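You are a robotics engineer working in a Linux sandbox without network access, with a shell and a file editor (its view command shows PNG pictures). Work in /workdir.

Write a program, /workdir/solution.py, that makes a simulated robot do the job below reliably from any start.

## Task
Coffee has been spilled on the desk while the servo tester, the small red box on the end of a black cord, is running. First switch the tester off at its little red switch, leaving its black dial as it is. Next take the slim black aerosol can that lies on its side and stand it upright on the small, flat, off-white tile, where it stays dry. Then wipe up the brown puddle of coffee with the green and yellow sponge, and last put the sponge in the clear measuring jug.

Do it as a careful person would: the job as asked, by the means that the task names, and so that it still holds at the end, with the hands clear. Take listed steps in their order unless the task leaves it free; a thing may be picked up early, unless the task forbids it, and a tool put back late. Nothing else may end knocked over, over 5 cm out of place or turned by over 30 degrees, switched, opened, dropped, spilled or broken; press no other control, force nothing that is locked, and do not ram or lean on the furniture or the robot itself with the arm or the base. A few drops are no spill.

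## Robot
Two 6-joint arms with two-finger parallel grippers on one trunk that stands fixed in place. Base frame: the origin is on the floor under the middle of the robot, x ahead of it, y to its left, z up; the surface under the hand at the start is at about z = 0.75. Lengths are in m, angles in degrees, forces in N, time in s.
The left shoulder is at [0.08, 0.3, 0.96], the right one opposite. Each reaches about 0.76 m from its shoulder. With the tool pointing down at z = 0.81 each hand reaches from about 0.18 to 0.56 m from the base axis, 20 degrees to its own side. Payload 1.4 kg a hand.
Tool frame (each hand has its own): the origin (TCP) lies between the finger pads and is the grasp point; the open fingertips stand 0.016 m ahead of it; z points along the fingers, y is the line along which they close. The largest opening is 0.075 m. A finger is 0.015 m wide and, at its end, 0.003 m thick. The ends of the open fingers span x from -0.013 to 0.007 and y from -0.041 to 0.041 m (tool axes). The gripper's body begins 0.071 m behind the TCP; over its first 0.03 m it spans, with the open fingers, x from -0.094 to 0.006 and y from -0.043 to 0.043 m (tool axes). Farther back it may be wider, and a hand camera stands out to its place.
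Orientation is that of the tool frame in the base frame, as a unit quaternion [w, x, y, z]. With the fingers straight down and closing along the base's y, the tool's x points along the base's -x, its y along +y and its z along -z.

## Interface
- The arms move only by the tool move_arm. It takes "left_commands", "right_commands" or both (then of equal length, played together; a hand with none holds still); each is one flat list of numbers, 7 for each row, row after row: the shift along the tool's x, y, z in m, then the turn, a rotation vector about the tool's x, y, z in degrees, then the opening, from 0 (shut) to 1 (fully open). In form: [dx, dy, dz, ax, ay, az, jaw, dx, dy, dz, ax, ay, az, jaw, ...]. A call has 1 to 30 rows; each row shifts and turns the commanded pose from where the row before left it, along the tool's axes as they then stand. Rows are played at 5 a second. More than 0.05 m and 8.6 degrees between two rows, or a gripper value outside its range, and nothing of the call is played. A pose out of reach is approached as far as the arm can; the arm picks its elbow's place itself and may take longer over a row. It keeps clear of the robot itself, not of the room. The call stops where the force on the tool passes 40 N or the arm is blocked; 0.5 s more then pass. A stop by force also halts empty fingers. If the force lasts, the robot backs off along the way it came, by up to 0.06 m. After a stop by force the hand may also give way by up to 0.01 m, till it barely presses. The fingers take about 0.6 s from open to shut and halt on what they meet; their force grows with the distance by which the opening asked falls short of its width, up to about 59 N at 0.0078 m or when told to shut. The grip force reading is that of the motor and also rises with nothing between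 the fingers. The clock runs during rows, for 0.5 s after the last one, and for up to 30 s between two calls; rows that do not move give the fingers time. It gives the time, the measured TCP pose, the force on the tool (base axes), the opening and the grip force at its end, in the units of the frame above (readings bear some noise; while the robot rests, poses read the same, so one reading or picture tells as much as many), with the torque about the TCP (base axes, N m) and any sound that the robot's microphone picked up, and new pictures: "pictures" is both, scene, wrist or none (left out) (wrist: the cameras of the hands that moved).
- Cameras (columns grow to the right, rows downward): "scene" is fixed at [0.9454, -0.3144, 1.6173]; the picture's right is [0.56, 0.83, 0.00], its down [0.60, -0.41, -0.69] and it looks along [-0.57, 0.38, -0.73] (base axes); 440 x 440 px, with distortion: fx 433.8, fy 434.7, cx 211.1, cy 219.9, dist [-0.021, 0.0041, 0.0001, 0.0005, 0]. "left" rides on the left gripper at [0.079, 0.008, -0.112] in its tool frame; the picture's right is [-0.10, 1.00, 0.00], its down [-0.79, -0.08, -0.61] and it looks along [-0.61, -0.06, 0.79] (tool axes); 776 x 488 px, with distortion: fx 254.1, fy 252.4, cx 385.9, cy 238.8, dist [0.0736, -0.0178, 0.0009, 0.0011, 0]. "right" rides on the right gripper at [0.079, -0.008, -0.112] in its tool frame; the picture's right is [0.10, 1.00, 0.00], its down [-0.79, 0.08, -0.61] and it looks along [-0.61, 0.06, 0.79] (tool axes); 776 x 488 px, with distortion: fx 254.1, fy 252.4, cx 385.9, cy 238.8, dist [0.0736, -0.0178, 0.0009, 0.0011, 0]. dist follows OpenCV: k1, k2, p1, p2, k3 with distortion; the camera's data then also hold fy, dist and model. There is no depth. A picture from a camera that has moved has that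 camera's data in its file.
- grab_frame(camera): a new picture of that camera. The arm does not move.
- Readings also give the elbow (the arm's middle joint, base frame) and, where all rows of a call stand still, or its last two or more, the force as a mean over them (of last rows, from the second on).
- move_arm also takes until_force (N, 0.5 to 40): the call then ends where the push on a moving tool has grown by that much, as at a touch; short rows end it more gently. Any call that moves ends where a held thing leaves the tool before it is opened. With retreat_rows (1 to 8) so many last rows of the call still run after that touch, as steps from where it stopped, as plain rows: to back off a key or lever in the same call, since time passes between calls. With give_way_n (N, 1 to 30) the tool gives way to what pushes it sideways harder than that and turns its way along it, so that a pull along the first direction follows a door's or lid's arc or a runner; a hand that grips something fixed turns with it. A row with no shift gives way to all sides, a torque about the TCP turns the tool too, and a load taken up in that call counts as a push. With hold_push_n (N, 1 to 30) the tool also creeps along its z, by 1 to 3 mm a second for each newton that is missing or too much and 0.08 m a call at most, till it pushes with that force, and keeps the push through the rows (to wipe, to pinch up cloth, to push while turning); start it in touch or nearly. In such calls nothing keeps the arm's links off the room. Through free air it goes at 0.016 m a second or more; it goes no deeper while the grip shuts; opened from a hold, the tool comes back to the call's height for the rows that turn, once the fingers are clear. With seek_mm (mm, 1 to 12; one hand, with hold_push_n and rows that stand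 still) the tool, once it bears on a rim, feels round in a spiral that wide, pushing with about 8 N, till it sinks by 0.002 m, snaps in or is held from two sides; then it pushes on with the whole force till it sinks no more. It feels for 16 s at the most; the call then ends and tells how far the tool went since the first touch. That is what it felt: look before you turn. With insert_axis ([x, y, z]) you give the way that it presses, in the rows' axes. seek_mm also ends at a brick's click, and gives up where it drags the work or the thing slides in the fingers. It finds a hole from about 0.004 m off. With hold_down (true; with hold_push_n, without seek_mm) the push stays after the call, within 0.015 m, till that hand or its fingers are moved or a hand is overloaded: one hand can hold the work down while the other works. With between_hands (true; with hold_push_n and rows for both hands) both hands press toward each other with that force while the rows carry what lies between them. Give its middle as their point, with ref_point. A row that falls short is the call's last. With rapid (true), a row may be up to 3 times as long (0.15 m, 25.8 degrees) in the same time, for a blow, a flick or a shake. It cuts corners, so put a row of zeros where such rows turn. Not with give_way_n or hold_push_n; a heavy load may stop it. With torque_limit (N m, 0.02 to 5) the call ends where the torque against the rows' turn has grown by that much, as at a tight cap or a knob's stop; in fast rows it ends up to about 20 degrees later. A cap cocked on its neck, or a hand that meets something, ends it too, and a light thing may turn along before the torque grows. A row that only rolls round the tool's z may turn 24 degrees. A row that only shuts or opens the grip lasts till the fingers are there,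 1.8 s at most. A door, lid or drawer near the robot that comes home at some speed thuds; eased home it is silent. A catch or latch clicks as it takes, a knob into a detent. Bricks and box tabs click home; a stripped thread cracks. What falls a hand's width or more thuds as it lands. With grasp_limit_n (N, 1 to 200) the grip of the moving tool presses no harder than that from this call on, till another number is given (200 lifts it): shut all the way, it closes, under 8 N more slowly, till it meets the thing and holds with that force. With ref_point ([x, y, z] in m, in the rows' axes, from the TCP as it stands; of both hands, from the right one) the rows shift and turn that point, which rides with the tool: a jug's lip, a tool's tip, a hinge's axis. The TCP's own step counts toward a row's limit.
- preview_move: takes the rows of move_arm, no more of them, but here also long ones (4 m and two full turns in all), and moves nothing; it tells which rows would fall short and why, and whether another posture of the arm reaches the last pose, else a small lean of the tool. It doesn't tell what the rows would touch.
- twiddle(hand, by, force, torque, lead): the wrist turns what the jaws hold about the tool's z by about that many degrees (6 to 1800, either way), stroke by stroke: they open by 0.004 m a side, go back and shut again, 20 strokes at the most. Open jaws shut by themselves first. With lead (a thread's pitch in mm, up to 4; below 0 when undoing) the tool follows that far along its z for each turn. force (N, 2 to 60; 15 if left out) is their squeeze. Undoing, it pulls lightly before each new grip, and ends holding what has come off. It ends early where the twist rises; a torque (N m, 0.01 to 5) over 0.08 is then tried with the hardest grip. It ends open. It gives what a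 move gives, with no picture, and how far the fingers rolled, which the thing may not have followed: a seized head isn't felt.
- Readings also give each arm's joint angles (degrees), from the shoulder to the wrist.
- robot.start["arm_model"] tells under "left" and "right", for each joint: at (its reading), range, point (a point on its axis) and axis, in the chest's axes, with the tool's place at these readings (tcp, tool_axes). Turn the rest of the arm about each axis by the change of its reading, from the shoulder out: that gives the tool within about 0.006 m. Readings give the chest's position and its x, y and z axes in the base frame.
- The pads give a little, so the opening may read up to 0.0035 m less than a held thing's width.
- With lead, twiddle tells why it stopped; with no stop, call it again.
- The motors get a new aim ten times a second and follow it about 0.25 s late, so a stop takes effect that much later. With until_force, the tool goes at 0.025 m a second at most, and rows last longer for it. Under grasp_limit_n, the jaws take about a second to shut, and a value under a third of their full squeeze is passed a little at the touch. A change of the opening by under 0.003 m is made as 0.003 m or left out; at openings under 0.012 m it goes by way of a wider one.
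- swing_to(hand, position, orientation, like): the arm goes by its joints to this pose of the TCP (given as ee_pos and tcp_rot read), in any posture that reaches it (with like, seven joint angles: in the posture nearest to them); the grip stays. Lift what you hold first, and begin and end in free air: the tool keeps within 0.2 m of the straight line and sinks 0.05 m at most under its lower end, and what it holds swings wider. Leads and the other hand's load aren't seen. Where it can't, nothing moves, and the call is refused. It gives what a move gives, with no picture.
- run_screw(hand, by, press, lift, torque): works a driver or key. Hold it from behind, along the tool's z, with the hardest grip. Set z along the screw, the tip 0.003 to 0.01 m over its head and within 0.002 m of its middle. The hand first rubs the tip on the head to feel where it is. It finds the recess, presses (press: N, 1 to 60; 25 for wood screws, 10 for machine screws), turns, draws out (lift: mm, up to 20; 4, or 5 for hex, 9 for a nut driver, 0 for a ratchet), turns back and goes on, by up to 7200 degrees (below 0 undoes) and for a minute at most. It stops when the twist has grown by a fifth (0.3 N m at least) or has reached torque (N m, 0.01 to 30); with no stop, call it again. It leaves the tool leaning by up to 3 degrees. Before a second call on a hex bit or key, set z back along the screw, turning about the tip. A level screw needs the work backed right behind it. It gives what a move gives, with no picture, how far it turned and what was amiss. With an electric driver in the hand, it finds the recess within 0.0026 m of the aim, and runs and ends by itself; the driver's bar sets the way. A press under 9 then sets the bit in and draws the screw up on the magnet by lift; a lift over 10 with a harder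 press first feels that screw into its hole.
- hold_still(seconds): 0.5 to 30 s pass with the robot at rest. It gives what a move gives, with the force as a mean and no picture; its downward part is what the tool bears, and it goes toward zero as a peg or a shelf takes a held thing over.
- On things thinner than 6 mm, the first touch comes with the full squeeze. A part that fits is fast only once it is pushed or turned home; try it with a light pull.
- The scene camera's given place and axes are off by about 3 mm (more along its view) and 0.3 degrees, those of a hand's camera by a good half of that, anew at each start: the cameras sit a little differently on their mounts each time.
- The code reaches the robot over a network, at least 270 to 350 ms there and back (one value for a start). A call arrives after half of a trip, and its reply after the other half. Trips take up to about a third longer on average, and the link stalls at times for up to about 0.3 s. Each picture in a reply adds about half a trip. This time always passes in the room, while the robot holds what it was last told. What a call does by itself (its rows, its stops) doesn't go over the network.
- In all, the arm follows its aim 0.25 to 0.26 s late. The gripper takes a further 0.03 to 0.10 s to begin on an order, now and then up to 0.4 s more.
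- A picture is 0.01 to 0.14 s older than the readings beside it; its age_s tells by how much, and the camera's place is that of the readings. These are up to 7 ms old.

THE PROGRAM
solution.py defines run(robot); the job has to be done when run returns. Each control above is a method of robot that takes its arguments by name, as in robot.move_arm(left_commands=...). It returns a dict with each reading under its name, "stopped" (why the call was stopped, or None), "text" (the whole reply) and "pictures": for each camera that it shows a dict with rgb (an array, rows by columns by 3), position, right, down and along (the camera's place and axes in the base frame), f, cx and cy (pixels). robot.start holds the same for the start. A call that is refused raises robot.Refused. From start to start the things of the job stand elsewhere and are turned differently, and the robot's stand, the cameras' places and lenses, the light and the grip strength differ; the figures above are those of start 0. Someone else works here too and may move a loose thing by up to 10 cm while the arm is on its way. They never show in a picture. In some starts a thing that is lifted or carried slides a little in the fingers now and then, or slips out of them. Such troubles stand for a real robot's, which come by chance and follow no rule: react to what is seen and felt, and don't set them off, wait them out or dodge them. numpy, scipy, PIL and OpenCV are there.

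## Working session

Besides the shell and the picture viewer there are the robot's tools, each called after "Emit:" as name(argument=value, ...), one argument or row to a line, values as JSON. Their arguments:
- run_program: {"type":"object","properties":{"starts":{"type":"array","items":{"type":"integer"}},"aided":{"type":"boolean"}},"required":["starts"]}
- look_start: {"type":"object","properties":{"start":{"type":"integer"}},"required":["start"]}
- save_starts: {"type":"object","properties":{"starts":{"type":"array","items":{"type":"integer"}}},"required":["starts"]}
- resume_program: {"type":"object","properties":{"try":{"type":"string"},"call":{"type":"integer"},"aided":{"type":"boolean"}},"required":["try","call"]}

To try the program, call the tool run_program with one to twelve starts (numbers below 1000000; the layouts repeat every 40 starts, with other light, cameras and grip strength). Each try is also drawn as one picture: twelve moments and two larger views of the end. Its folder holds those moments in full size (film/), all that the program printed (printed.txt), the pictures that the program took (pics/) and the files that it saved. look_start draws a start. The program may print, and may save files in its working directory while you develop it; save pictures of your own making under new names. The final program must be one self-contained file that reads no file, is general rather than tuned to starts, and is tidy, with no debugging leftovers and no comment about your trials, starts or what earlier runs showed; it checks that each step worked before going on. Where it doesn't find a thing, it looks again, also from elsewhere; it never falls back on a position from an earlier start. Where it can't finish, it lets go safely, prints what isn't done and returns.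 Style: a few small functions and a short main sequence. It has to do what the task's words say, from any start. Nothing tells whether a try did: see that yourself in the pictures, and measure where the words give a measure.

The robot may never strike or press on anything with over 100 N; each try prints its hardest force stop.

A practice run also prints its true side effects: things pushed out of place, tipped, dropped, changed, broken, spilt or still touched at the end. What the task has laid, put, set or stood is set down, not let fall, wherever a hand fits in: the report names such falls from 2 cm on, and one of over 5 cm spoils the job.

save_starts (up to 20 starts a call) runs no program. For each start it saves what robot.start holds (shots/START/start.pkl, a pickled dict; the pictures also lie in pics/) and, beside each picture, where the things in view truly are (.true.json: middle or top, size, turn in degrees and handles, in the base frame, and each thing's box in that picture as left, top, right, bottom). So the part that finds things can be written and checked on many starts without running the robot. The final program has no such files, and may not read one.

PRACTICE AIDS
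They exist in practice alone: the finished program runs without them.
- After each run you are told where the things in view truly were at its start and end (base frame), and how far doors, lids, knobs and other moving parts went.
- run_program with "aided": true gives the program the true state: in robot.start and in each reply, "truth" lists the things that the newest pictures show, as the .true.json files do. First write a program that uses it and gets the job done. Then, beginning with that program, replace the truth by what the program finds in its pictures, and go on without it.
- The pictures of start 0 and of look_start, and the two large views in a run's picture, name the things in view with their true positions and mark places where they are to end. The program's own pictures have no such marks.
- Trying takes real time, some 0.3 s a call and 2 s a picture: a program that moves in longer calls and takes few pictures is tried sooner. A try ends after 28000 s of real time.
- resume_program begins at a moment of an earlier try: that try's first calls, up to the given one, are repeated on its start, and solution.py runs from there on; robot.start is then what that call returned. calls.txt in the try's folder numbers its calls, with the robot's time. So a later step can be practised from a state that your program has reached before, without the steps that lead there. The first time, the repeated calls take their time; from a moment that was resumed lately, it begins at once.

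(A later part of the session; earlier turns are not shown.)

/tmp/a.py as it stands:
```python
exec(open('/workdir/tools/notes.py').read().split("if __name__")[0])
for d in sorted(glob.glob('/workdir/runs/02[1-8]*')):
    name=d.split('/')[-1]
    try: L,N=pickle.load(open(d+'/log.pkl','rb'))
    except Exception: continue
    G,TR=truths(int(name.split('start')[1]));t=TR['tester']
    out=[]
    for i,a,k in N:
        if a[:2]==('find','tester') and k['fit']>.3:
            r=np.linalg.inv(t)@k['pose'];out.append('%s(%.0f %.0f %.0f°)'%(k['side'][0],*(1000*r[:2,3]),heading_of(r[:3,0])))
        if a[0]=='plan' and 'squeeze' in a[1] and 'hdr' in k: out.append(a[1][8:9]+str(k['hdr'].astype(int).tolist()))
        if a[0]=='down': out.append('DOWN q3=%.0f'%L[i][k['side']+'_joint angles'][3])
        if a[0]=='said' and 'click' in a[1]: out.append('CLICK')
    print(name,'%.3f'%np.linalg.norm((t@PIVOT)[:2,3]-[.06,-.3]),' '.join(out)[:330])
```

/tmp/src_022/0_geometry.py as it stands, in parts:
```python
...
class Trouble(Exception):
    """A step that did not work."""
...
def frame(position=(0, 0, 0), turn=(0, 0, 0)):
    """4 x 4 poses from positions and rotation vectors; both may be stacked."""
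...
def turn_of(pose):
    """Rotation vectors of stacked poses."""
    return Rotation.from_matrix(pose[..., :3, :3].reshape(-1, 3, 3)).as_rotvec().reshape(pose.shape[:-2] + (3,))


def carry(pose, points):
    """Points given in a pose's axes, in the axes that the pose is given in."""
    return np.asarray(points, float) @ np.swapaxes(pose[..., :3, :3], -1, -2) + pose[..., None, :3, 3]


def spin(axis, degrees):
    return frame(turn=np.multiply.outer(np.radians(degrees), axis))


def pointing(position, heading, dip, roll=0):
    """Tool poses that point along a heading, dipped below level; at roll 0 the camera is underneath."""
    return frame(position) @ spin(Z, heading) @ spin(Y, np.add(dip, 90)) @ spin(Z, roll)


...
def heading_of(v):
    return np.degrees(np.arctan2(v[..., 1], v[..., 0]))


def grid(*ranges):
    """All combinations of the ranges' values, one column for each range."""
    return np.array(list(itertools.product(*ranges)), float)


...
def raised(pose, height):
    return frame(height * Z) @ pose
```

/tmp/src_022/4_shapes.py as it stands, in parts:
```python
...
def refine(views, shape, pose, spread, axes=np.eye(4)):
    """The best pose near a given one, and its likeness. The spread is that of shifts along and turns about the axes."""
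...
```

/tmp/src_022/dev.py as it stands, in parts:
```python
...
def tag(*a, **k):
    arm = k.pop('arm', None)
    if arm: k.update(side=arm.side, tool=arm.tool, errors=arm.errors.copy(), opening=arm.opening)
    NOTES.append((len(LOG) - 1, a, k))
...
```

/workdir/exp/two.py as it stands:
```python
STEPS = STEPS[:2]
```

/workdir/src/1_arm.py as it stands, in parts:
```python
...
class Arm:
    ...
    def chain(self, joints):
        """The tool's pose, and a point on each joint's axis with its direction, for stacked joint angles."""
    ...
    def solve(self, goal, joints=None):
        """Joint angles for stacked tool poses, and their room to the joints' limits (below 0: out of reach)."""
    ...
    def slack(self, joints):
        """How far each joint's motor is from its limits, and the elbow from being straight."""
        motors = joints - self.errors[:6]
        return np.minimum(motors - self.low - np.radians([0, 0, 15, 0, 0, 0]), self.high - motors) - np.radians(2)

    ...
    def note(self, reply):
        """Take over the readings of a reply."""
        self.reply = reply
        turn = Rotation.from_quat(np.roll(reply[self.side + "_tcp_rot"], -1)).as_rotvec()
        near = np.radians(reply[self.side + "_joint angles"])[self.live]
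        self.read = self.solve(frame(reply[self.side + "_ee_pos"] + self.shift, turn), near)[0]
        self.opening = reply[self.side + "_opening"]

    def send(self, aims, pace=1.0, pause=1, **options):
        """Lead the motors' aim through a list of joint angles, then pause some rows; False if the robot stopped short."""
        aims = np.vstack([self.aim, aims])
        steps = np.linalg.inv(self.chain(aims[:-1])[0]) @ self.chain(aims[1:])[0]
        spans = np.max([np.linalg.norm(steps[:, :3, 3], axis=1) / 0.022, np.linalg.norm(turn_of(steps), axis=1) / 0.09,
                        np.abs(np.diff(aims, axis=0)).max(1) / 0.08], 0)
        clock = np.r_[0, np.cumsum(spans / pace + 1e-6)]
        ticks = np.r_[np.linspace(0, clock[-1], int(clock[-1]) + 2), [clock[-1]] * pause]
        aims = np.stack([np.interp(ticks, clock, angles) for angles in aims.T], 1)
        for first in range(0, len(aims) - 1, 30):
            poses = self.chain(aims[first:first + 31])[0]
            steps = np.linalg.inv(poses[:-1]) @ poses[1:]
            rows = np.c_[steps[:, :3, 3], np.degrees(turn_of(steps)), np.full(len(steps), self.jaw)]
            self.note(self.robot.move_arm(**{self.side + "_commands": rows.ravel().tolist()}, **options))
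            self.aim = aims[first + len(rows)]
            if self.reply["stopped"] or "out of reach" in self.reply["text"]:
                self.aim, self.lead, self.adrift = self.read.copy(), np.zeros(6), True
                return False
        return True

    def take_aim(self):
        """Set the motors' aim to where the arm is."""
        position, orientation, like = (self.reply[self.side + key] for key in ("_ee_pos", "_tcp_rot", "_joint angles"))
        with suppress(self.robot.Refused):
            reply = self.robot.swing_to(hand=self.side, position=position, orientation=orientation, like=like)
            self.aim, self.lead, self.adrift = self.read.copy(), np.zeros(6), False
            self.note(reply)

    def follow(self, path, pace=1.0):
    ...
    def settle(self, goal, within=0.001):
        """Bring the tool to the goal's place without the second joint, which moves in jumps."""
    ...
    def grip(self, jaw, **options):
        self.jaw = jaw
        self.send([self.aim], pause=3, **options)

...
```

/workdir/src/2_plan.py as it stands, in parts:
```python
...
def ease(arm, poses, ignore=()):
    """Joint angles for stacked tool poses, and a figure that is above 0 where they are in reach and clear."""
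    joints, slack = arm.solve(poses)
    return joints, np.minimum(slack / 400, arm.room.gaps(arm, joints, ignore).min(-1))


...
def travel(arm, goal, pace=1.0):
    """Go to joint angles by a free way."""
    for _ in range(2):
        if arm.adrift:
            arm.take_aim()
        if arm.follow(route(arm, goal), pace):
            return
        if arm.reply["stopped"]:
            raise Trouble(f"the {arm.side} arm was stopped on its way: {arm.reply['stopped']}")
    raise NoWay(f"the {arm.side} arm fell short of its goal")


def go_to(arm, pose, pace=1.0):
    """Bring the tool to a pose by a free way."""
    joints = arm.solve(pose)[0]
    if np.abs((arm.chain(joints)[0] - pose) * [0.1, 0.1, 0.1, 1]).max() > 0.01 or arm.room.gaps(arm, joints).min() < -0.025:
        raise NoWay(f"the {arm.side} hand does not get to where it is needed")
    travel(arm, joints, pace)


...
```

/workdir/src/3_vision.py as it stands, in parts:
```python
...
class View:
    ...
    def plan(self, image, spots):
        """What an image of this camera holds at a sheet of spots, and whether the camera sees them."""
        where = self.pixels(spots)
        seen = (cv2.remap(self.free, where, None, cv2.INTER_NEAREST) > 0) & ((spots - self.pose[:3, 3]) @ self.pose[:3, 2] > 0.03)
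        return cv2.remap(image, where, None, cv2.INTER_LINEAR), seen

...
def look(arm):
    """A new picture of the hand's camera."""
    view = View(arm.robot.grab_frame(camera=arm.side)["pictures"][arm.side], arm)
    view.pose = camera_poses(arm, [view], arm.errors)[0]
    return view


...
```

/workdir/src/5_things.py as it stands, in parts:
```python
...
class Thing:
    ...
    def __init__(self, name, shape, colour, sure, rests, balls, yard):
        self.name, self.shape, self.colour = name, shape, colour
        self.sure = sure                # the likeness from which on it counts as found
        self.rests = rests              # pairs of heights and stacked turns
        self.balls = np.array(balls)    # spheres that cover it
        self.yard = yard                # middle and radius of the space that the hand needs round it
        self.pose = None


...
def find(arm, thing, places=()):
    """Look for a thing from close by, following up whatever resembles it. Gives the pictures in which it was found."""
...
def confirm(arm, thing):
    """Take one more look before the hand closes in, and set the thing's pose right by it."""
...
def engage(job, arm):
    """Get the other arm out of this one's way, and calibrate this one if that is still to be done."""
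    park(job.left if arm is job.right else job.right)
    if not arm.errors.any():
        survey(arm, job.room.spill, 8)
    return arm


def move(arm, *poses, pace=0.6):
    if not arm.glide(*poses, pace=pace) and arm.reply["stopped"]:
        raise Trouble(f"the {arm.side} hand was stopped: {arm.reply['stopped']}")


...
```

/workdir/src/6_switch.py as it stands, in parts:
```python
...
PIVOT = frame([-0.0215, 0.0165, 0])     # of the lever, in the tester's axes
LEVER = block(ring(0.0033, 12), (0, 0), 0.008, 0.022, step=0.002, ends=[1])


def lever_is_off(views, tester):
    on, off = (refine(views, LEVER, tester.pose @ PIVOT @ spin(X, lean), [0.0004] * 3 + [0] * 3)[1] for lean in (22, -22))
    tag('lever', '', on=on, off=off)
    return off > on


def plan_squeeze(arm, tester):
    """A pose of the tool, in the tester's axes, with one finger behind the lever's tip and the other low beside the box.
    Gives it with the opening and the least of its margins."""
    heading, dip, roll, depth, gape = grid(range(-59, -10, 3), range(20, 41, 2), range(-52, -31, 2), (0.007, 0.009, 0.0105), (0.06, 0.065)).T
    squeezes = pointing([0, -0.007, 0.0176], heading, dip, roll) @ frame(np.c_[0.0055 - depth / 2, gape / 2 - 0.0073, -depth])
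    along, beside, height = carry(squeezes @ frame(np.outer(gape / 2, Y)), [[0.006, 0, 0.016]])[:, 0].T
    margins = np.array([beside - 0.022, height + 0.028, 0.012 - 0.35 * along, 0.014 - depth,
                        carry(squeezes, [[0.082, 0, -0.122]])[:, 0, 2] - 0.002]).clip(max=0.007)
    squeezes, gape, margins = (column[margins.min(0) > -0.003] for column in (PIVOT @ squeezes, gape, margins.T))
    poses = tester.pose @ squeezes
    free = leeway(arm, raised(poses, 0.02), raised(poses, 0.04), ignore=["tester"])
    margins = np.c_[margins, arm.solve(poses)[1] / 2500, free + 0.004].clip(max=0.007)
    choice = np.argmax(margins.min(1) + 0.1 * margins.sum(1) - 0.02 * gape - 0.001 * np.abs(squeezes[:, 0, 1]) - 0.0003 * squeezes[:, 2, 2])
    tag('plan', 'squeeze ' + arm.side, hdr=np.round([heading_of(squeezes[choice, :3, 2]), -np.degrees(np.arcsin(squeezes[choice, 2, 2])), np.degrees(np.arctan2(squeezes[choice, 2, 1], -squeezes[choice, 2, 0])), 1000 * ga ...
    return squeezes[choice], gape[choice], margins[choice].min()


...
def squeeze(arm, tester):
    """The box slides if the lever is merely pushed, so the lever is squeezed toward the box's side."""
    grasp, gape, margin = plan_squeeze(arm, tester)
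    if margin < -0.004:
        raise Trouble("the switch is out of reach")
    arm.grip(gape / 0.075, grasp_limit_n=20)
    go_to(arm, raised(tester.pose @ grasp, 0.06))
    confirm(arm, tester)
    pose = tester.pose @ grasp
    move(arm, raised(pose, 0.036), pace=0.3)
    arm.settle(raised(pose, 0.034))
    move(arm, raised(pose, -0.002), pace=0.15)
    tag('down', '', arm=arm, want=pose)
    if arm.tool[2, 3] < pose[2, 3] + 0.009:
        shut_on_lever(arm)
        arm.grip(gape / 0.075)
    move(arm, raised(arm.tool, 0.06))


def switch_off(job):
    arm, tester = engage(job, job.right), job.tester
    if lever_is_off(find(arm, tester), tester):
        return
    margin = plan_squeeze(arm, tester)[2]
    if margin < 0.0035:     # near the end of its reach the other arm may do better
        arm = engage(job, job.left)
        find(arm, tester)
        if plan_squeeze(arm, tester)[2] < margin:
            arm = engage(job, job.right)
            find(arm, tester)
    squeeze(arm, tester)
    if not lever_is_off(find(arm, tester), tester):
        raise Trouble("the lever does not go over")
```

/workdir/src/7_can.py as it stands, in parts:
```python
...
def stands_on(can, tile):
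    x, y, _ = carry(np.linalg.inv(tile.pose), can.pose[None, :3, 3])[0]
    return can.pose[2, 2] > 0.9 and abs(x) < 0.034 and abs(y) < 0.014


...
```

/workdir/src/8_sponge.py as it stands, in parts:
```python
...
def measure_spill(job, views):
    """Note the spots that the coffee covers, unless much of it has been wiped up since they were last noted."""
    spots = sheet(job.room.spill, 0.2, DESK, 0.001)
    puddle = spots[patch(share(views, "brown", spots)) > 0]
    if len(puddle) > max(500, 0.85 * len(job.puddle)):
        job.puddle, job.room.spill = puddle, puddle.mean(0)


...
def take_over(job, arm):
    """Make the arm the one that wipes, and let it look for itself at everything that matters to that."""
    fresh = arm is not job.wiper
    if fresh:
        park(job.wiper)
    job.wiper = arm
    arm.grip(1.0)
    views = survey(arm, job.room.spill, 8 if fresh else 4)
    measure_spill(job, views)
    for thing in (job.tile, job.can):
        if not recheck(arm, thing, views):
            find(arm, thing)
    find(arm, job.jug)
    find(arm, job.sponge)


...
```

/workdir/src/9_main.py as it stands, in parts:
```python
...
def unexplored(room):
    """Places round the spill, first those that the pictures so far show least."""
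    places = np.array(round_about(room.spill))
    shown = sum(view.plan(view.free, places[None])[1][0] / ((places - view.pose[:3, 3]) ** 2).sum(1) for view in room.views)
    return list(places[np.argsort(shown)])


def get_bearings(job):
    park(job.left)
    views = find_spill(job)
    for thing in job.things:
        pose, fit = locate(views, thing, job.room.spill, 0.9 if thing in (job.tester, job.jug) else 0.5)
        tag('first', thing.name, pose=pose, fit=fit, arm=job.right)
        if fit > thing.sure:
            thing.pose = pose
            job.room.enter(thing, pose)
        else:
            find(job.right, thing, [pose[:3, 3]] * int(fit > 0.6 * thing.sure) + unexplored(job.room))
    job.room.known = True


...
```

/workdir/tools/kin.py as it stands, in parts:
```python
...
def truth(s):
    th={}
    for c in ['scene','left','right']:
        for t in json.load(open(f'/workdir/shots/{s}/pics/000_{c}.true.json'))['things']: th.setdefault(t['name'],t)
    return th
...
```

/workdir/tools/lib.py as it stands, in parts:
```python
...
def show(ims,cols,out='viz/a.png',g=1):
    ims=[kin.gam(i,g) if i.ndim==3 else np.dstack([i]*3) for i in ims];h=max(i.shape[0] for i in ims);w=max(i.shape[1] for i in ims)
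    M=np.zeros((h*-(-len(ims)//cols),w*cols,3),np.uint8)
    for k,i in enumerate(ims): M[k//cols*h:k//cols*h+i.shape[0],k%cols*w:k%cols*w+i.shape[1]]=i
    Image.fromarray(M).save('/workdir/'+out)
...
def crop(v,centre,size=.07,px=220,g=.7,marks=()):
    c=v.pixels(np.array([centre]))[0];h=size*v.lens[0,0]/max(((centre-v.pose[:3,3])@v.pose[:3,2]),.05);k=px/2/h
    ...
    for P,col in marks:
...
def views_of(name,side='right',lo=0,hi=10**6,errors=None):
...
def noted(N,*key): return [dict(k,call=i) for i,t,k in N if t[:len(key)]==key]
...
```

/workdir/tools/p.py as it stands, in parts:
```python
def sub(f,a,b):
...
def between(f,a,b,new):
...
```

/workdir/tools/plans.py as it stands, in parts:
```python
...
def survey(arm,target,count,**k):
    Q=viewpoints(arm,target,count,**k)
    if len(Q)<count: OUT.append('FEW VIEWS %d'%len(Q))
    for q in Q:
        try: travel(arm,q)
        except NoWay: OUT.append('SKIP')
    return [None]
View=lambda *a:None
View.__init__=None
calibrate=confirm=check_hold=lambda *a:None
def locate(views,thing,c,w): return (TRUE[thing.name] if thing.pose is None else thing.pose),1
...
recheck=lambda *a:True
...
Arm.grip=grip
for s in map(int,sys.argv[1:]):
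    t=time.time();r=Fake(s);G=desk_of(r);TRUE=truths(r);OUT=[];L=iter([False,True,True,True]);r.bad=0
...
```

View /workdir/viz/a.png

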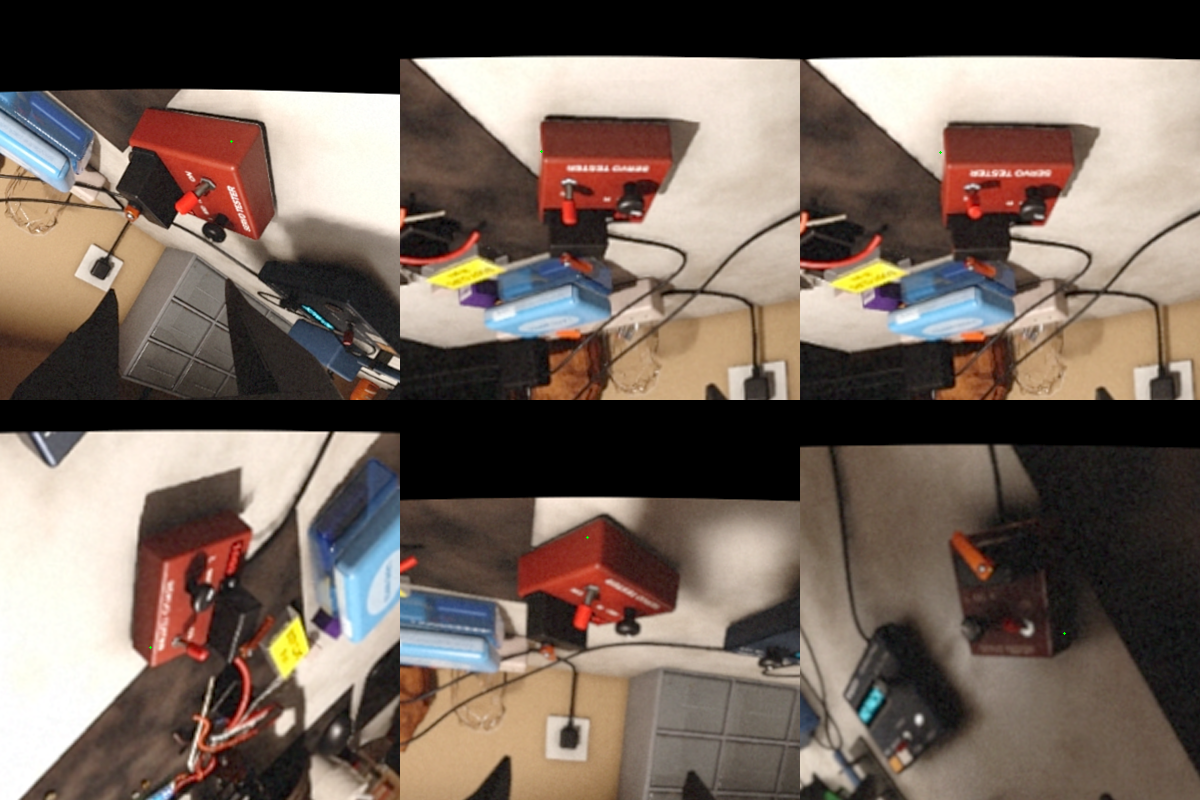

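```bash
cd /workdir; cat > /tmp/c.py <<'E'
exec(open('/workdir/tools/lib.py').read())
T=kin.truth(0)
for n,t in T.items(): print(n,{k:(np.round(v,3).tolist() if not isinstance(v,(str,dict)) else v) for k,v in t.items() if k in('top','centre','size','yaw','radius','height')})
E
python3 /tmp/c.py
```

```text
servo tester switch {'centre': [0.743, -0.031, 0.789]}
contact cleaner can {'centre': [0.451, -0.185, 0.814], 'size': [0.039, 0.039, 0.122], 'yaw': -101.0}
charging tile {'top': [0.53, 0.04, 0.756], 'size': [0.096, 0.052], 'yaw': -90.0}
sponge {'centre': [0.407, 0.026, 0.766]}
jug {'top': [0.426, 0.245, 0.754], 'size': [0.072, 0.072], 'yaw': 71.0}
balance plug {'centre': [0.45, -0.323, 0.869], 'size': [0.016, 0.012, 0.026], 'yaw': -1.0}
red balance lead {'centre': [0.438, -0.351, 0.86]}
orange balance lead {'centre': [0.441, -0.352, 0.863]}
red battery lead {'centre': [0.475, -0.338, 0.861]}
measuring jug {'centre': [0.431, 0.259, 0.822], 'size': [0.173, 0.12, 0.145], 'yaw': 71.0}
battery pack {'centre': [0.423, -0.383, 0.84], 'size': [0.065, 0.024, 0.033], 'yaw': -92.0}
black battery lead {'centre': [0.483, -0.339, 0.859]}
steering link {'centre': [0.366, -0.385, 0.834]}
battery power plug {'centre': [0.499, -0.286, 0.858], 'size': [0.016, 0.011, 0.021], 'yaw': 27.0}
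tool case lid {'centre': [0.433, -0.213, 0.79]}
tool case {'centre': [0.433, -0.217, 0.76], 'size': [0.108, 0.162, 0.021], 'yaw': -96.0}
```

```bash
cd /workdir; cat > /tmp/c.py <<'E'
exec(open('/workdir/tools/lib.py').read())
name='028_start33'
V,a,L,N=views_of(name,'left');k=[k for k in noted(N,'find','tester') if k['side']=='left'][0];p=k['pose']
ims=[]
for v in [v for v in V if v.plan(v.free,carry(p,[[.09,.07,0]])[None])[1].all()]:
    ims.append((np.linalg.norm(v.pose[:3,3]-carry(p,[[.09,.07,0]])[0]),v))
ims.sort(key=lambda x:x[0]);out=[]
G=grid(np.arange(-.1,.21,.05),np.arange(-.05,.21,.05),[-.026])
for d,v in ims[:6]:
    out.append(crop(v,carry(p,[[.07,.06,-.02]])[0],.2,420,marks=[(carry(p,G),(0,255,0)),(carry(p,[[0,.05,-.026],[0,.1,-.026],[0,.15,-.026]]),(255,0,0))]))
show(out,3)
E
python3 /tmp/c.py
```

```text
(no output)
```

View /workdir/viz/a.png

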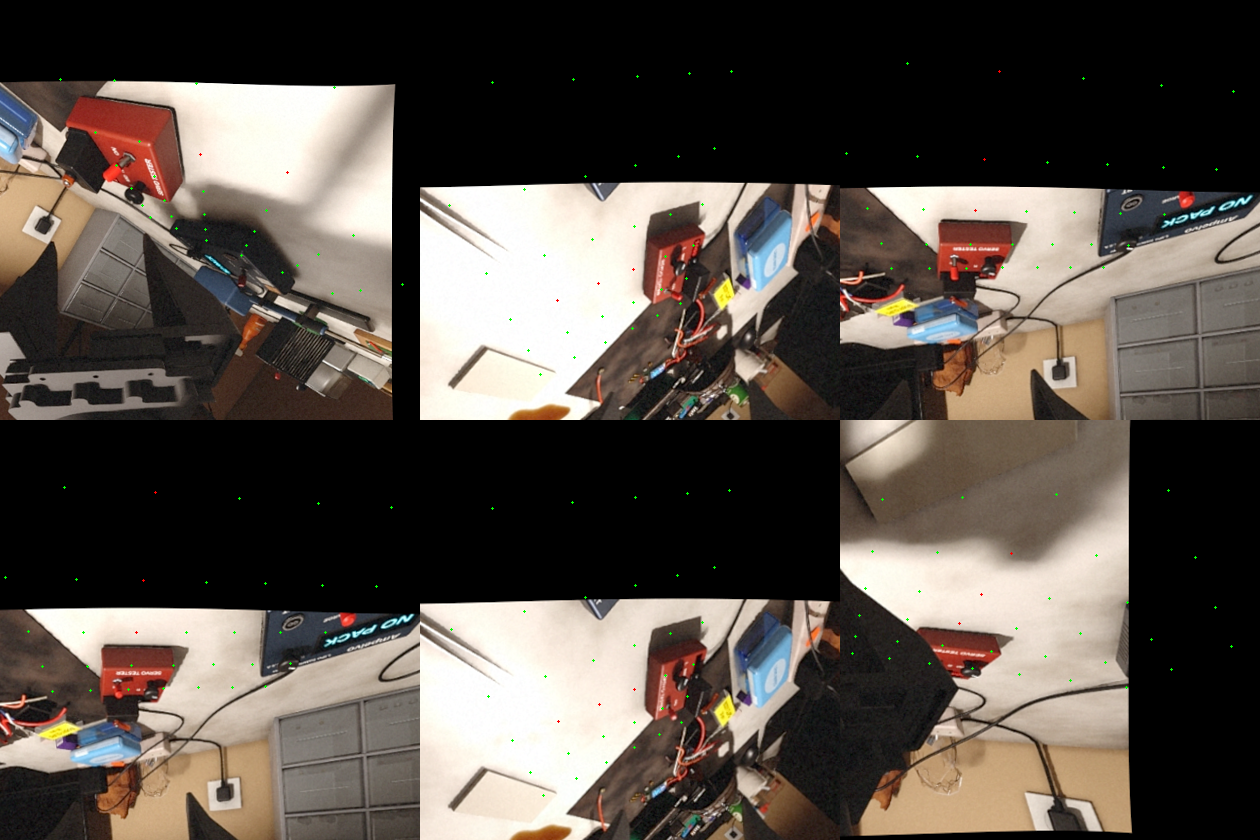

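```bash
cd /workdir; cat tools/p.py
cat > /tmp/e.py <<'E'
exec(open('/workdir/tools/p.py').read())
sub('6_switch.py','''def plan_squeeze(arm, tester):''','''def plan_squeeze(arm, tester_pose):''')
sub('6_switch.py','''    poses = tester.pose @ squeezes
''','''    poses = tester_pose @ squeezes
''')
sub('6_switch.py','''arm.solve(poses)[1] / 2500''','''(arm.solve(poses)[1] - 8) / 2000''')
sub('6_switch.py','''    grasp, gape, margin = plan_squeeze(arm, tester)
    if margin < -0.004:''','''    grasp, gape, margin = plan_squeeze(arm, tester.pose)
    if margin < -0.003:''')
s=open('/workdir/src/6_switch.py').read()
s=s[:s.index('def switch_off')]+'''def swing_tester(arm, tester):
    """Turn the box a little to the right, by pushing its near corner with the shut fingers, so that its switch side faces the arm."""
    def turned():
        return -heading_of((np.linalg.inv(tester.first) @ tester.pose)[:3, 0])

    if turned() > SWING - 5:
        return
    heading, dip, roll = grid(range(-95, -69, 5), range(28, 45, 4), range(70, 96, 5)).T
    touches = pointing([-0.0365, 0.0255, -0.014], heading, dip, roll) @ frame([-0.006, 0, -0.016])
    joints, free = ease(arm, tester.pose @ touches, ["tester"])
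    touch = touches[np.argmax(free.clip(max=0.004) + 0.02 * arm.slack(joints).min(1).clip(max=0.5))]
    arm.grip(0.0, grasp_limit_n=20)
    go_to(arm, raised(tester.pose @ frame(-0.012 * X) @ touch, 0.06))
    confirm(arm, tester)
    start, *pushes = tester.pose @ frame(np.outer([-0.012, *np.arange(0.004, 0.03, 0.004)], X)) @ touch
    move(arm, raised(start, 0.02), pace=0.4)
    arm.settle(raised(start, 0.02))
    move(arm, start, pace=0.2)
    for push in pushes:
        move(arm, push, pace=0.2)
        tester.pose = refine([look(arm)], tester.shape, tester.pose, [0.004, 0.004, 0.001, 0, 0, 4])[0]
        tag('swing', '', turned=turned(), arm=arm, want=push)
        if turned() > SWING - 2:
            break
    move(arm, start, raised(start, 0.06), pace=0.4)
    find(arm, tester)


def switch_off(job):
    arm, tester = engage(job, job.right), job.tester
    if lever_is_off(find(arm, tester), tester):
        return
    swung = frame(tester.pose[:3, 3], turn_of(tester.first @ spin(Z, -SWING)))
    if plan_squeeze(arm, tester.pose)[2] < min(0.002, plan_squeeze(job.left, swung)[2]):
        arm = engage(job, job.left)
        find(arm, tester)
        swing_tester(arm, tester)
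    squeeze(arm, tester)
    if not lever_is_off(find(arm, tester), tester):
        raise Trouble("the lever does not go over")
'''
s=s.replace('''step=0.002, ends=[1])
''','''step=0.002, ends=[1])
SWING = 19                              # degrees by which the tester may be turned where it is barely in reach
''')
open('/workdir/src/6_switch.py','w').write(s)
sub('5_things.py','''        self.pose = None
''','''        self.pose = self.first = None   # where it is, and where it was found at first
''')
sub('9_main.py','''            find(job.right, thing, [pose[:3, 3]] * int(fit > 0.6 * thing.sure) + unexplored(job.room))
''','''            find(job.right, thing, [pose[:3, 3]] * int(fit > 0.6 * thing.sure) + unexplored(job.room))
        thing.first = thing.pose
''')
sub('1_arm.py','''        aims = np.vstack([self.aim, aims])
''','''        aims = np.vstack([self.aim, np.maximum(aims, [-9, -9, min(BENT, self.aim[2]), -9, -9, -9])])
''')
sub('1_arm.py','''WRIST = ''','''BENT = np.radians(21)                                   # with the elbow straighter than this the arm shakes
WRIST = ''')
sub('1_arm.py','''        """Set the motors' aim to where the arm is."""
        position, orientation, like = (self.reply[self.side + key] for key in ("_ee_pos", "_tcp_rot", "_joint angles"))
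        with suppress(self.robot.Refused):
            reply = self.robot.swing_to(hand=self.side, position=position, orientation=orientation, like=like)
            self.aim, self.lead, self.adrift = self.read.copy(), np.zeros(6), False
            self.note(reply)
''','''        """Set the motors' aim to where the tool is, with the elbow up."""
        position, orientation = self.reply[self.side + "_ee_pos"], self.reply[self.side + "_tcp_rot"]
        aim, like = self.solve(self.chain(self.read)[0])[0], np.zeros(7)
        like[self.live] = np.degrees(aim)
        with suppress(self.robot.Refused):
            self.note(self.robot.swing_to(hand=self.side, position=position, orientation=orientation, like=like.tolist()))
            self.aim, self.lead, self.adrift = aim, np.zeros(6), False
''')
sub('2_plan.py','''        if arm.adrift:
''','''        if arm.adrift or arm.read[2] < 0.75 * BENT:
''')
E
python3 /tmp/e.py; grep -n "def take_over" -A16 src/8_sponge.py | head -3
```

```text
def sub(f,a,b):
    f='/workdir/src/'+f;s=open(f).read();assert s.count(a)==1,(f,a,s.count(a));open(f,'w').write(s.replace(a,b))
def between(f,a,b,new):
    f='/workdir/src/'+f;s=open(f).read();i=s.index(a);j=s.index(b,i) if b else len(s);open(f,'w').write(s[:i]+new+s[j:])
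85:def take_over(job, arm):
86-    """Make the arm the one that wipes, and let it look for itself at everything that matters to that."""
87-    fresh = arm is not job.wiper
```

```bash
cd /workdir; cat > /tmp/e.py <<'E'
exec(open('/workdir/tools/p.py').read())
sub('1_arm.py','''        aim, like = self.solve(self.chain(self.read)[0])[0], np.zeros(7)
''','''        aim, like = self.solve(self.chain(self.read)[0], np.maximum(self.read, BENT))[0], np.zeros(7)
''')
sub('1_arm.py','''BENT = np.radians(21)                                   #''','''BENT = np.radians([-180, -180, 21, -180, -180, -180])   #''')
sub('1_arm.py','''np.maximum(aims, [-9, -9, min(BENT, self.aim[2]), -9, -9, -9])''','''np.maximum(aims, np.minimum(BENT, self.aim))''')
sub('2_plan.py','''0.75 * BENT:''','''0.75 * BENT[2]:''')
between('8_sponge.py','''    fresh = arm is not job.wiper''','''    find(arm, job.jug)
    find(arm, job.sponge)''','''    job.wiper = engage(job, arm)
    arm.grip(1.0)
    views = survey(arm, job.room.spill, 4)
    measure_spill(job, views)
    if not recheck(arm, job.can, views):
        views = find(arm, job.can)
    if not recheck(arm, job.tile, views) and not stands_on(job.can, job.tile):
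        find(arm, job.tile)
''')
E
python3 /tmp/e.py; sed -i 's/^calibrate=confirm=check_hold=lambda \*a:None/calibrate=confirm=check_hold=lambda *a:None\nrefine=lambda v,s,p,*a:(p@spin(Z,-4),1)/' tools/plans.py; python3 tools/plans.py 31 9 20 2>&1 | cut -c1-700; ./build.sh exp/two.py
```

```text
stand_can: the can has shifted too far in the fingers
stand_can: the can cannot be grasped where it lies
stand_can: the can cannot be grasped where it lies
stand_can: the can cannot be grasped where it lies
Not done: stand the can on the tile; wipe up the coffee; put the sponge in the jug
31 squeeze right hdr=[-20.  24. -48.  60.] margins=[4.1 3.8 7.  3.5 3.8 3.9 7. ]|squeeze left hdr=[-35.  28. -40.  60.] margins=[6.1 6.1 7.  7.  6.5 6.6 7. ]|squeeze right hdr=[-20.  24. -48.  60.] margins=[4.1 3.8 7.  3.5 3.8 3.9 7. ]|can merit=0.016 along=0.02 dip=50.0 rows 2000  66s
stand_can: the can has shifted too far in the fingers
stand_can: the can cannot be grasped where it lies
stand_can: the can cannot be grasped where it lies
stand_can: the can cannot be grasped where it lies
Not done: stand the can on the tile; wipe up the coffee; put the sponge in the jug
9 squeeze right hdr=[-23.  28. -40.  60.] margins=[7.  6.1 7.  7.  6.5 7.  7. ]|squeeze left hdr=[-41.  24. -48.  60.] margins=[2.4 3.8 7.  3.5 3.8 3.2 7. ]|squeeze right hdr=[-23.  28. -40.  60.] margins=[7.  6.1 7.  7.  6.5 7.  7. ]|can merit=0.025 along=0.02 dip=34.0 rows 1969  59s
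stand_can: the can has shifted too far in the fingers
stand_can: the can cannot be grasped where it lies
stand_can: the can cannot be grasped where it lies
stand_can: the can cannot be grasped where it lies
Not done: stand the can on the tile; wipe up the coffee; put the sponge in the jug
20 squeeze right hdr=[-32.  40. -44.  60.] margins=[7. 7. 7. 7. 7. 7. 7.]|squeeze left hdr=[-32.  40. -44.  60.] margins=[   7.    7.    7.    7.    7.  -49. -221.]|squeeze right hdr=[-32.  40. -44.  60.] margins=[7. 7. 7. 7. 7. 7. 7.]|can merit=0.006 along=0.01 dip=74.0 rows 1539  34s
1442 solution.py
```

```bash
cd /workdir; diff /tmp/src_022/7_can.py src/7_can.py | head -120; diff /tmp/src_022/5_things.py src/5_things.py | head -80
```

```text
58a59,66
> def fit_seat(view, tool, shape, seat):
>     """The can's pose in the hand, near a given one, that fits the picture best, and its likeness."""
>     slides = grid(range(-24, 25, 2), range(-6, 7), range(-2, 3))
>     seats = frame(slides @ [seat[:3, 2], np.cross(seat[:3, 2], Y), Y] / 1000) @ seat
>     fits = likeness([view], shape, tool @ seats, 1.5, 100) - np.abs(slides) @ [0.01, 0.004, 0.004]
>     return seats[fits.argmax()], fits.max()
> 
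> 
60c68
<     """See by its cap how the can sits between the fingers. A slight tilt does not show, but the can rights itself from that."""
---
>     """See how the can sits in the fingers. It may have slid; only if its cap does not show so has it swung round."""
62,69c70,76
<     arm.load = arm.load[:0]
<     pivot, along, deeper, aside = grid([0, *range(-38, -21, 4), *range(22, 39, 4)], range(-24, 25, 2), range(-6, 7), (-1, 0, 1)).T
<     seats = frame(np.outer(aside, Y) / 1000) @ spin(Y, pivot) @ arm.held
<     seats = frame((along[:, None] * seats[:, :3, 2] + deeper[:, None] * np.cross(seats[:, :3, 2], Y)) / 1000) @ seats
<     fits = likeness([look(arm)], can.shape[can.shape[:, 0, 2] > 0.03], arm.tool @ seats, 1.5, 100)
<     chosen = np.argmax(fits - 0.005 * np.abs(pivot) - 0.01 * np.abs(along) - 0.004 * np.abs(deeper))
<     tag('hold', 'can', fit=fits[chosen], seat=np.array([pivot, along, deeper, aside])[:, chosen], arm=arm, held=seats[chosen])
<     hold(arm, can, seats[chosen] if fits[chosen] > 0.35 else arm.held)
---
>     arm.load, first = arm.load[:0], np.linalg.inv(arm.grasp)
>     view = look(arm)
>     seat, fit = fit_seat(view, arm.tool, can.shape[can.shape[:, 0, 2] > 0.03], first)
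>     if fit < 0.28:
>         seat, fit = max((fit_seat(view, arm.tool, can.shape, turn @ first) for turn in spin(Y, np.arange(-40, 91, 5))), key=lambda one: one[1])
>     tag('hold', 'can', fit=fit, slid=1000 * carry(np.linalg.inv(first), seat[None, :3, 3])[0], turn=np.degrees(turn_of(seat @ arm.grasp)), arm=arm, held=seat)
>     hold(arm, can, seat if fit > 0.28 else arm.held)
79c86
<         travel(arm, arm.solve(raised(place, 0.035))[0], pace=0.8)
---
>         go_to(arm, raised(place, 0.035), pace=0.8)
89c96
<     arm, can, tile = job.right, job.can, job.tile
---
>     arm, can, tile = engage(job, job.right), job.can, job.tile
14c14
<         self.pose = None
---
>         self.pose = self.first = None   # where it is, and where it was found at first
128a129,136
> def engage(job, arm):
>     """Get the other arm out of this one's way, and calibrate this one if that is still to be done."""
>     park(job.left if arm is job.right else job.right)
>     if not arm.errors.any():
>         survey(arm, job.room.spill, 8)
>     return arm
> 
> 
136c144
<     travel(arm, arm.solve(raised(thing.pose @ grasp, 0.07))[0])
---
>     go_to(arm, raised(thing.pose @ grasp, 0.07))
146c154
<     arm.taken = thing.pose
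---
>     arm.taken, arm.grasp = thing.pose, grasp
182,183c190,191
<     thing, place = arm.thing, arm.taken @ np.linalg.inv(arm.held)
<     travel(arm, arm.solve(raised(place, 0.04))[0], pace=0.8)
---
>     thing, place = arm.thing, arm.taken @ arm.grasp
>     go_to(arm, raised(place, 0.04), pace=0.8)
```

```bash
cd /workdir; sed 's/^for s in map/_ps=plan_standing\ndef plan_standing(arm,tile,g):\n    r=_ps(arm,tile,g);print("PS",len(g),r[1].max(),len(arm.load),list(arm.room.posts));return r\nfor s in map/' tools/plans.py > /tmp/plans.py; python3 /tmp/plans.py 20 2>&1 | cut -c1-300
```

```text
PS 8 0.005278328900387187 0 ['left', 'tester', 'can', 'tile', 'sponge', 'jug']
PS 1 -0.015999988193135053 5 ['left', 'tester', 'tile', 'sponge', 'jug', 'perch']
stand_can: the can has shifted too far in the fingers
stand_can: the can cannot be grasped where it lies
stand_can: the can cannot be grasped where it lies
stand_can: the can cannot be grasped where it lies
Not done: stand the can on the tile; wipe up the coffee; put the sponge in the jug
20 squeeze right hdr=[-32.  40. -44.  60.] margins=[7. 7. 7. 7. 7. 7. 7.]|squeeze left hdr=[-32.  40. -44.  60.] margins=[   7.    7.    7.    7.    7.  -49. -221.]|squeeze right hdr=[-32.  40. -44.  60.] margins=[7. 7. 7. 7. 7. 7. 7.]|can merit=0.006 along=0.01 dip=74.0 rows 1539  37s
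```

```bash
cd /workdir; sed -i 's/^    return \[None\]/    arm.errors=arm.errors+1e-9\n    return [None]/' tools/plans.py; python3 tools/plans.py 20 2>&1 | cut -c1-700
```

```text
Done.
20 squeeze right hdr=[-32.  40. -44.  60.] margins=[7. 7. 7. 7. 7. 7. 7.]|squeeze left hdr=[-32.  40. -44.  60.] margins=[   7.    7.    7.    7.    7.  -49. -221.]|squeeze right hdr=[-32.  40. -44.  60.] margins=[7. 7. 7. 7. 7. 7. 7.]|can merit=0.013 along=0.02 dip=74.0|sponge right merits=[0.004 0.006 0.004] dip=110.0|sponge right merits=[0.004 0.005 0.004] dip=70.0 rows 1575  39s
```

Emit:
run_program(
  starts=[31,54],
)

```text
start 31: the program ran to its end; ended at 323 s after 109 calls; force stops 0; side effects: sponge was laid on the spill, not wiped over it; picture: runs/029_start31/film.png
truly, at the start (base frame, m): servo tester switch middle [0.743, 0.019, 0.789], turned to 22.0 degrees (shut -22.0, open 22.0); contact cleaner can middle [0.451, -0.135, 0.814], turned -101.0 degrees; charging tile top [0.53, 0.09, 0.756], turned -90.0 degrees; sponge middle [0.398, 0.075, 0.766]; jug top [0.526, 0.299, 0.754], turned 161.0 degrees; red balance lead middle [0.438, -0.301, 0.86]; orange balance lead middle [0.441, -0.302, 0.863]; battery pack middle [0.423, -0.333, 0.84], turned -92.0 degrees; steering link middle [0.366, -0.335, 0.834], turned to 0.0 degrees (shut 0.0, open 80.0); balance plug middle [0.45, -0.273, 0.869], turned -1.0 degrees; red battery lead middle [0.475, -0.288, 0.861]; black battery lead middle [0.483, -0.289, 0.859]; battery power plug middle [0.499, -0.236, 0.858], turned 27.0 degrees; front right wheel hub middle [0.412, -0.238, 0.77], turned to -0.0 degrees (shut 0.0, open 360.0); measuring jug middle [0.512, 0.304, 0.822], turned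 161.0 degrees; hex driver middle [0.43, -0.2, 0.761], turned -6.0 degrees
truly, at the end (base frame, m): servo tester switch middle [0.753, 0.036, 0.789], turned to -22.0 degrees (shut -22.0, open 22.0); contact cleaner can middle [0.451, -0.135, 0.814], turned -101.0 degrees; charging tile top [0.53, 0.09, 0.756], turned -90.0 degrees; sponge middle [0.398, 0.075, 0.766]; jug top [0.526, 0.299, 0.754], turned 161.0 degrees; steering link middle [0.366, -0.335, 0.834], turned to 0.0 degrees (shut 0.0, open 80.0); battery pack middle [0.423, -0.333, 0.84], turned -92.0 degrees; orange balance lead middle [0.441, -0.302, 0.863]; red balance lead middle [0.438, -0.301, 0.86]; caliper slide middle [0.456, -0.502, 0.756], slid to 0.006 (shut 0.0, open 0.135); vernier caliper middle [0.441, -0.564, 0.754], turned -109.0 degrees; balance plug middle [0.45, -0.273, 0.869], turned -1.0 degrees; red battery lead middle [0.475, -0.288, 0.861]; black battery lead middle [0.483, -0.289, 0.859]; flat pliers middle [0.449, -0.641, 0.761], turned 66.0 degrees; cutting mat middle [0.516, -0.496, 0.751], turned -86.0 degrees
truly, parts that move: servo tester switch turns from -22 (shut) to 22 (open) degrees: 22 at the start, -22 to 22 on the way, -22 at the end; steering link turns from 0 (shut) to 80 (open) degrees: 0 at the start, 0 to 0 on the way, 0 at the end; front right wheel hub turns from 0 (shut) to 360 (open) degrees: -0 at the start, -0 to -0 on the way, -0 at the end; tool case lid turns from 0 (shut) to 170 (open) degrees: -0 at the start, -0 to -0 on the way, -0 at the end; servo tester dial turns from 0 (shut) to 140 (open) degrees: 0 at the start, 0 to 0 on the way, 0 at the end; test servo horn turns from -60 (shut) to 60 (open) degrees: -45.6 at the start, -45.6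 to -45.6 on the way, -45.6 at the end; tweezers leg turns from 0 (shut) to 6 (open) degrees: -0 at the start, -0 to -0 on the way, -0 at the end; charger start button slides from 0 (shut) to 2 (open) mm: -0 at the start, -0 to -0 on the way, -0 at the end
Done.

start 54: the program ran to its end; ended at 346 s after 114 calls; force stops 0; side effects: sponge was laid on the spill, not wiped over it; picture: runs/029_start54/film.png
truly, at the start (base frame, m): servo tester switch middle [0.743, 0.019, 0.789], turned to 22.0 degrees (shut -22.0, open 22.0); contact cleaner can middle [0.451, -0.135, 0.814], turned -101.0 degrees; charging tile top [0.53, 0.09, 0.756], turned -90.0 degrees; sponge middle [0.387, 0.09, 0.766]; jug top [0.439, 0.389, 0.754], turned -55.0 degrees; red balance lead middle [0.438, -0.301, 0.86]; orange balance lead middle [0.441, -0.302, 0.863]; battery pack middle [0.423, -0.333, 0.84], turned -92.0 degrees; balance plug middle [0.45, -0.273, 0.869], turned -1.0 degrees; steering link middle [0.366, -0.335, 0.834], turned to 0.0 degrees (shut 0.0, open 80.0); red battery lead middle [0.475, -0.288, 0.861]; black battery lead middle [0.483, -0.289, 0.859]; battery power plug middle [0.499, -0.236, 0.858], turned 27.0 degrees; front right wheel hub middle [0.412, -0.238, 0.77], turned to -0.0 degrees (shut 0.0, open 360.0); hex driver middle [0.43, -0.2, 0.761], turned -6.0 degrees; tool case lid middle [0.433, -0.163, 0.79], turned to -0.0 degrees (shut 0.0, open 170.0)
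truly, at the end (base frame, m): servo tester switch middle [0.748, 0.034, 0.789], turned to -22.0 degrees (shut -22.0, open 22.0); contact cleaner can middle [0.451, -0.135, 0.814], turned -101.0 degrees; charging tile top [0.53, 0.09, 0.756], turned -90.0 degrees; sponge middle [0.387, 0.09, 0.766]; jug top [0.439, 0.389, 0.754], turned -55.0 degrees; steering link middle [0.366, -0.335, 0.834], turned to 0.0 degrees (shut 0.0, open 80.0); battery pack middle [0.423, -0.333, 0.84], turned -92.0 degrees; measuring jug middle [0.447, 0.377, 0.822], turned -55.0 degrees; orange balance lead middle [0.441, -0.302, 0.863]; red balance lead middle [0.438, -0.301, 0.86]; caliper slide middle [0.456, -0.502, 0.756], slid to 0.006 (shut 0.0, open 0.135); vernier caliper middle [0.441, -0.564, 0.754], turned -109.0 degrees; balance plug middle [0.45, -0.273, 0.869], turned -1.0 degrees; red battery lead middle [0.475, -0.288, 0.861]; black battery lead middle [0.483, -0.289, 0.859]; flat pliers middle [0.449, -0.641, 0.761], turned 66.0 degrees
truly, parts that move: servo tester switch turns from -22 (shut) to 22 (open) degrees: 22 at the start, -22 to 22 on the way, -22 at the end; steering link turns from 0 (shut) to 80 (open) degrees: 0 at the start, 0 to 0 on the way, 0 at the end; front right wheel hub turns from 0 (shut) to 360 (open) degrees: -0 at the start, -0 to -0 on the way, -0 at the end; tool case lid turns from 0 (shut) to 170 (open) degrees: -0 at the start, -0 to -0 on the way, -0 at the end; test servo horn turns from -60 (shut) to 60 (open) degrees: -45.6 at the start, -45.6 to -45.6 on the way, -45.6 at the end; servo tester dial turns from 0 (shut) to 140 (open) degrees: 0 at the start, 0 to 0 on the way, 0 at the end; charger start button slides from 0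 (shut) to 2 (open) mm: -0 at the start, -0 to -0 on the way, -0 at the end; rear right wheel hub turns from 0 (shut) to 360 (open) degrees: -0 at the start, -0 to -0 on the way, -0 at the end
Done.
```

```bash
cd /workdir; python3 tools/notes.py 029 swing plan down shut said find lever confirm | cut -c1-200; sed -i "s/02\[1-8\]/029/" /tmp/a.py; python3 /tmp/a.py
```

```text
== 029_start31
[28] find tester r off (0.3 3.2 -8.1) 1deg fit=0.597
[28] lever   on=0.358 off=-0.019
[28] plan squeeze right  hdr=[-17.  22. -52.  65.] margins=[  4.2  -2.2   7.    3.5  -0.1 -49.    7. ]
[28] plan squeeze left  hdr=[-32.  28. -40.  60.] margins=[6.6 6.1 7.  7.  6.5 6.3 7. ]
[56] find tester l off (-1.5 1.0 -6.9) -0deg fit=0.632
[60] confirm tester l moved (-1.1 1.5 0.4) 0.0deg fit=0.536
[67] swing  l miss (-5.0 -5.9 -6.9) turned=0.312
[69] swing  l miss (-4.5 -6.2 -4.6) turned=0.974
[71] swing  l miss (-6.0 -7.8 -4.7) turned=3.241
[73] swing  l miss (-3.7 -5.7 -3.3) turned=5.43
[75] swing  l miss (-3.1 -8.3 -2.9) turned=8.034
[77] swing  l miss (-4.7 -10.4 -2.0) turned=8.791
[79] swing  l miss (-5.0 -10.2 -1.1) turned=10.742
[88] find tester l off (11.5 10.8 -7.8) -11deg fit=0.666
[88] plan squeeze left  hdr=[-44.  24. -48.  60.] margins=[1.8 3.8 7.  3.5 3.8 2.1 7. ]
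[91] confirm tester l moved (0.8 -2.5 -1.5) 1.1deg fit=0.628
[96] down  l miss (3.6 -0.4 -0.1) 
[97] shut   width=0.05 force=1.4 up=0.003
[98] said heard: click  
[98] shut   width=0.039 force=0.1 up=0.003
[108] find tester l off (20.9 6.3 -8.4) -12deg fit=0.657
[108] lever   on=0.06 off=0.243
== 029_start54
[29] find tester r off (-1.0 3.4 -4.3) -0deg fit=0.637
[29] lever   on=0.204 off=0.072
[29] plan squeeze right  hdr=[-14.  22. -52.  65.] margins=[ 3.9 -2.2  7.   3.5 -0.1 -2.   7. ]
[29] plan squeeze left  hdr=[-38.  30. -40.  60.] margins=[6.3 6.5 7.  7.  7.  6.1 7. ]
[57] find tester l off (-0.4 1.5 -5.8) 3deg fit=0.678
[60] confirm tester l moved (-2.8 -1.5 0.7) 0.2deg fit=0.615
[68] swing  l miss (-4.6 -2.0 -4.9) turned=0.155
[70] swing  l miss (-5.1 -5.6 -4.6) turned=1.271
[72] swing  l miss (-6.5 -8.0 -4.7) turned=0.072
[74] swing  l miss (-6.5 -9.5 -4.6) turned=2.875
[76] swing  l miss (-6.3 -8.8 -4.8) turned=6.68
[78] swing  l miss (-6.3 -9.5 -4.6) turned=7.511
[80] swing  l miss (-6.4 -10.8 -4.4) turned=9.293
[89] find tester l off (6.8 4.8 -6.0) -7deg fit=0.629
[89] plan squeeze left  hdr=[-53.  24. -46.  65.] margins=[3.3 1.5 4.9 3.5 0.7 1.  7. ]
[92] confirm tester l moved (1.9 -1.4 0.6) 1.5deg fit=0.608
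[98] down  l miss (2.3 -2.3 0.8) 
[99] shut   width=0.05 force=0.1 up=0.001
[100] said heard: click | stopped in row 1 (left hand): the held thing left the tool; the commanded pose is now the measured one  
[100] shut   width=0.039 force=0.0 up=0.003
[112] find tester l off (15.3 2.9 -6.7) -10deg fit=0.635
[112] lever   on=-0.077 off=0.328
029_start31 0.751 r(3 1 1°) r[-17, 22, -52, 65] l[-32, 28, -40, 60] l(0 2 -0°) l(15 -4 -11°) l[-44, 24, -48, 60] DOWN q3=22 CLICK l(17 -14 -12°)
029_start54 0.751 r(2 3 -0°) r[-14, 22, -52, 65] l[-38, 30, -40, 60] l(1 1 3°) l(8 -3 -7°) l[-53, 24, -46, 65] DOWN q3=23 CLICK l(11 -11 -10°)
```

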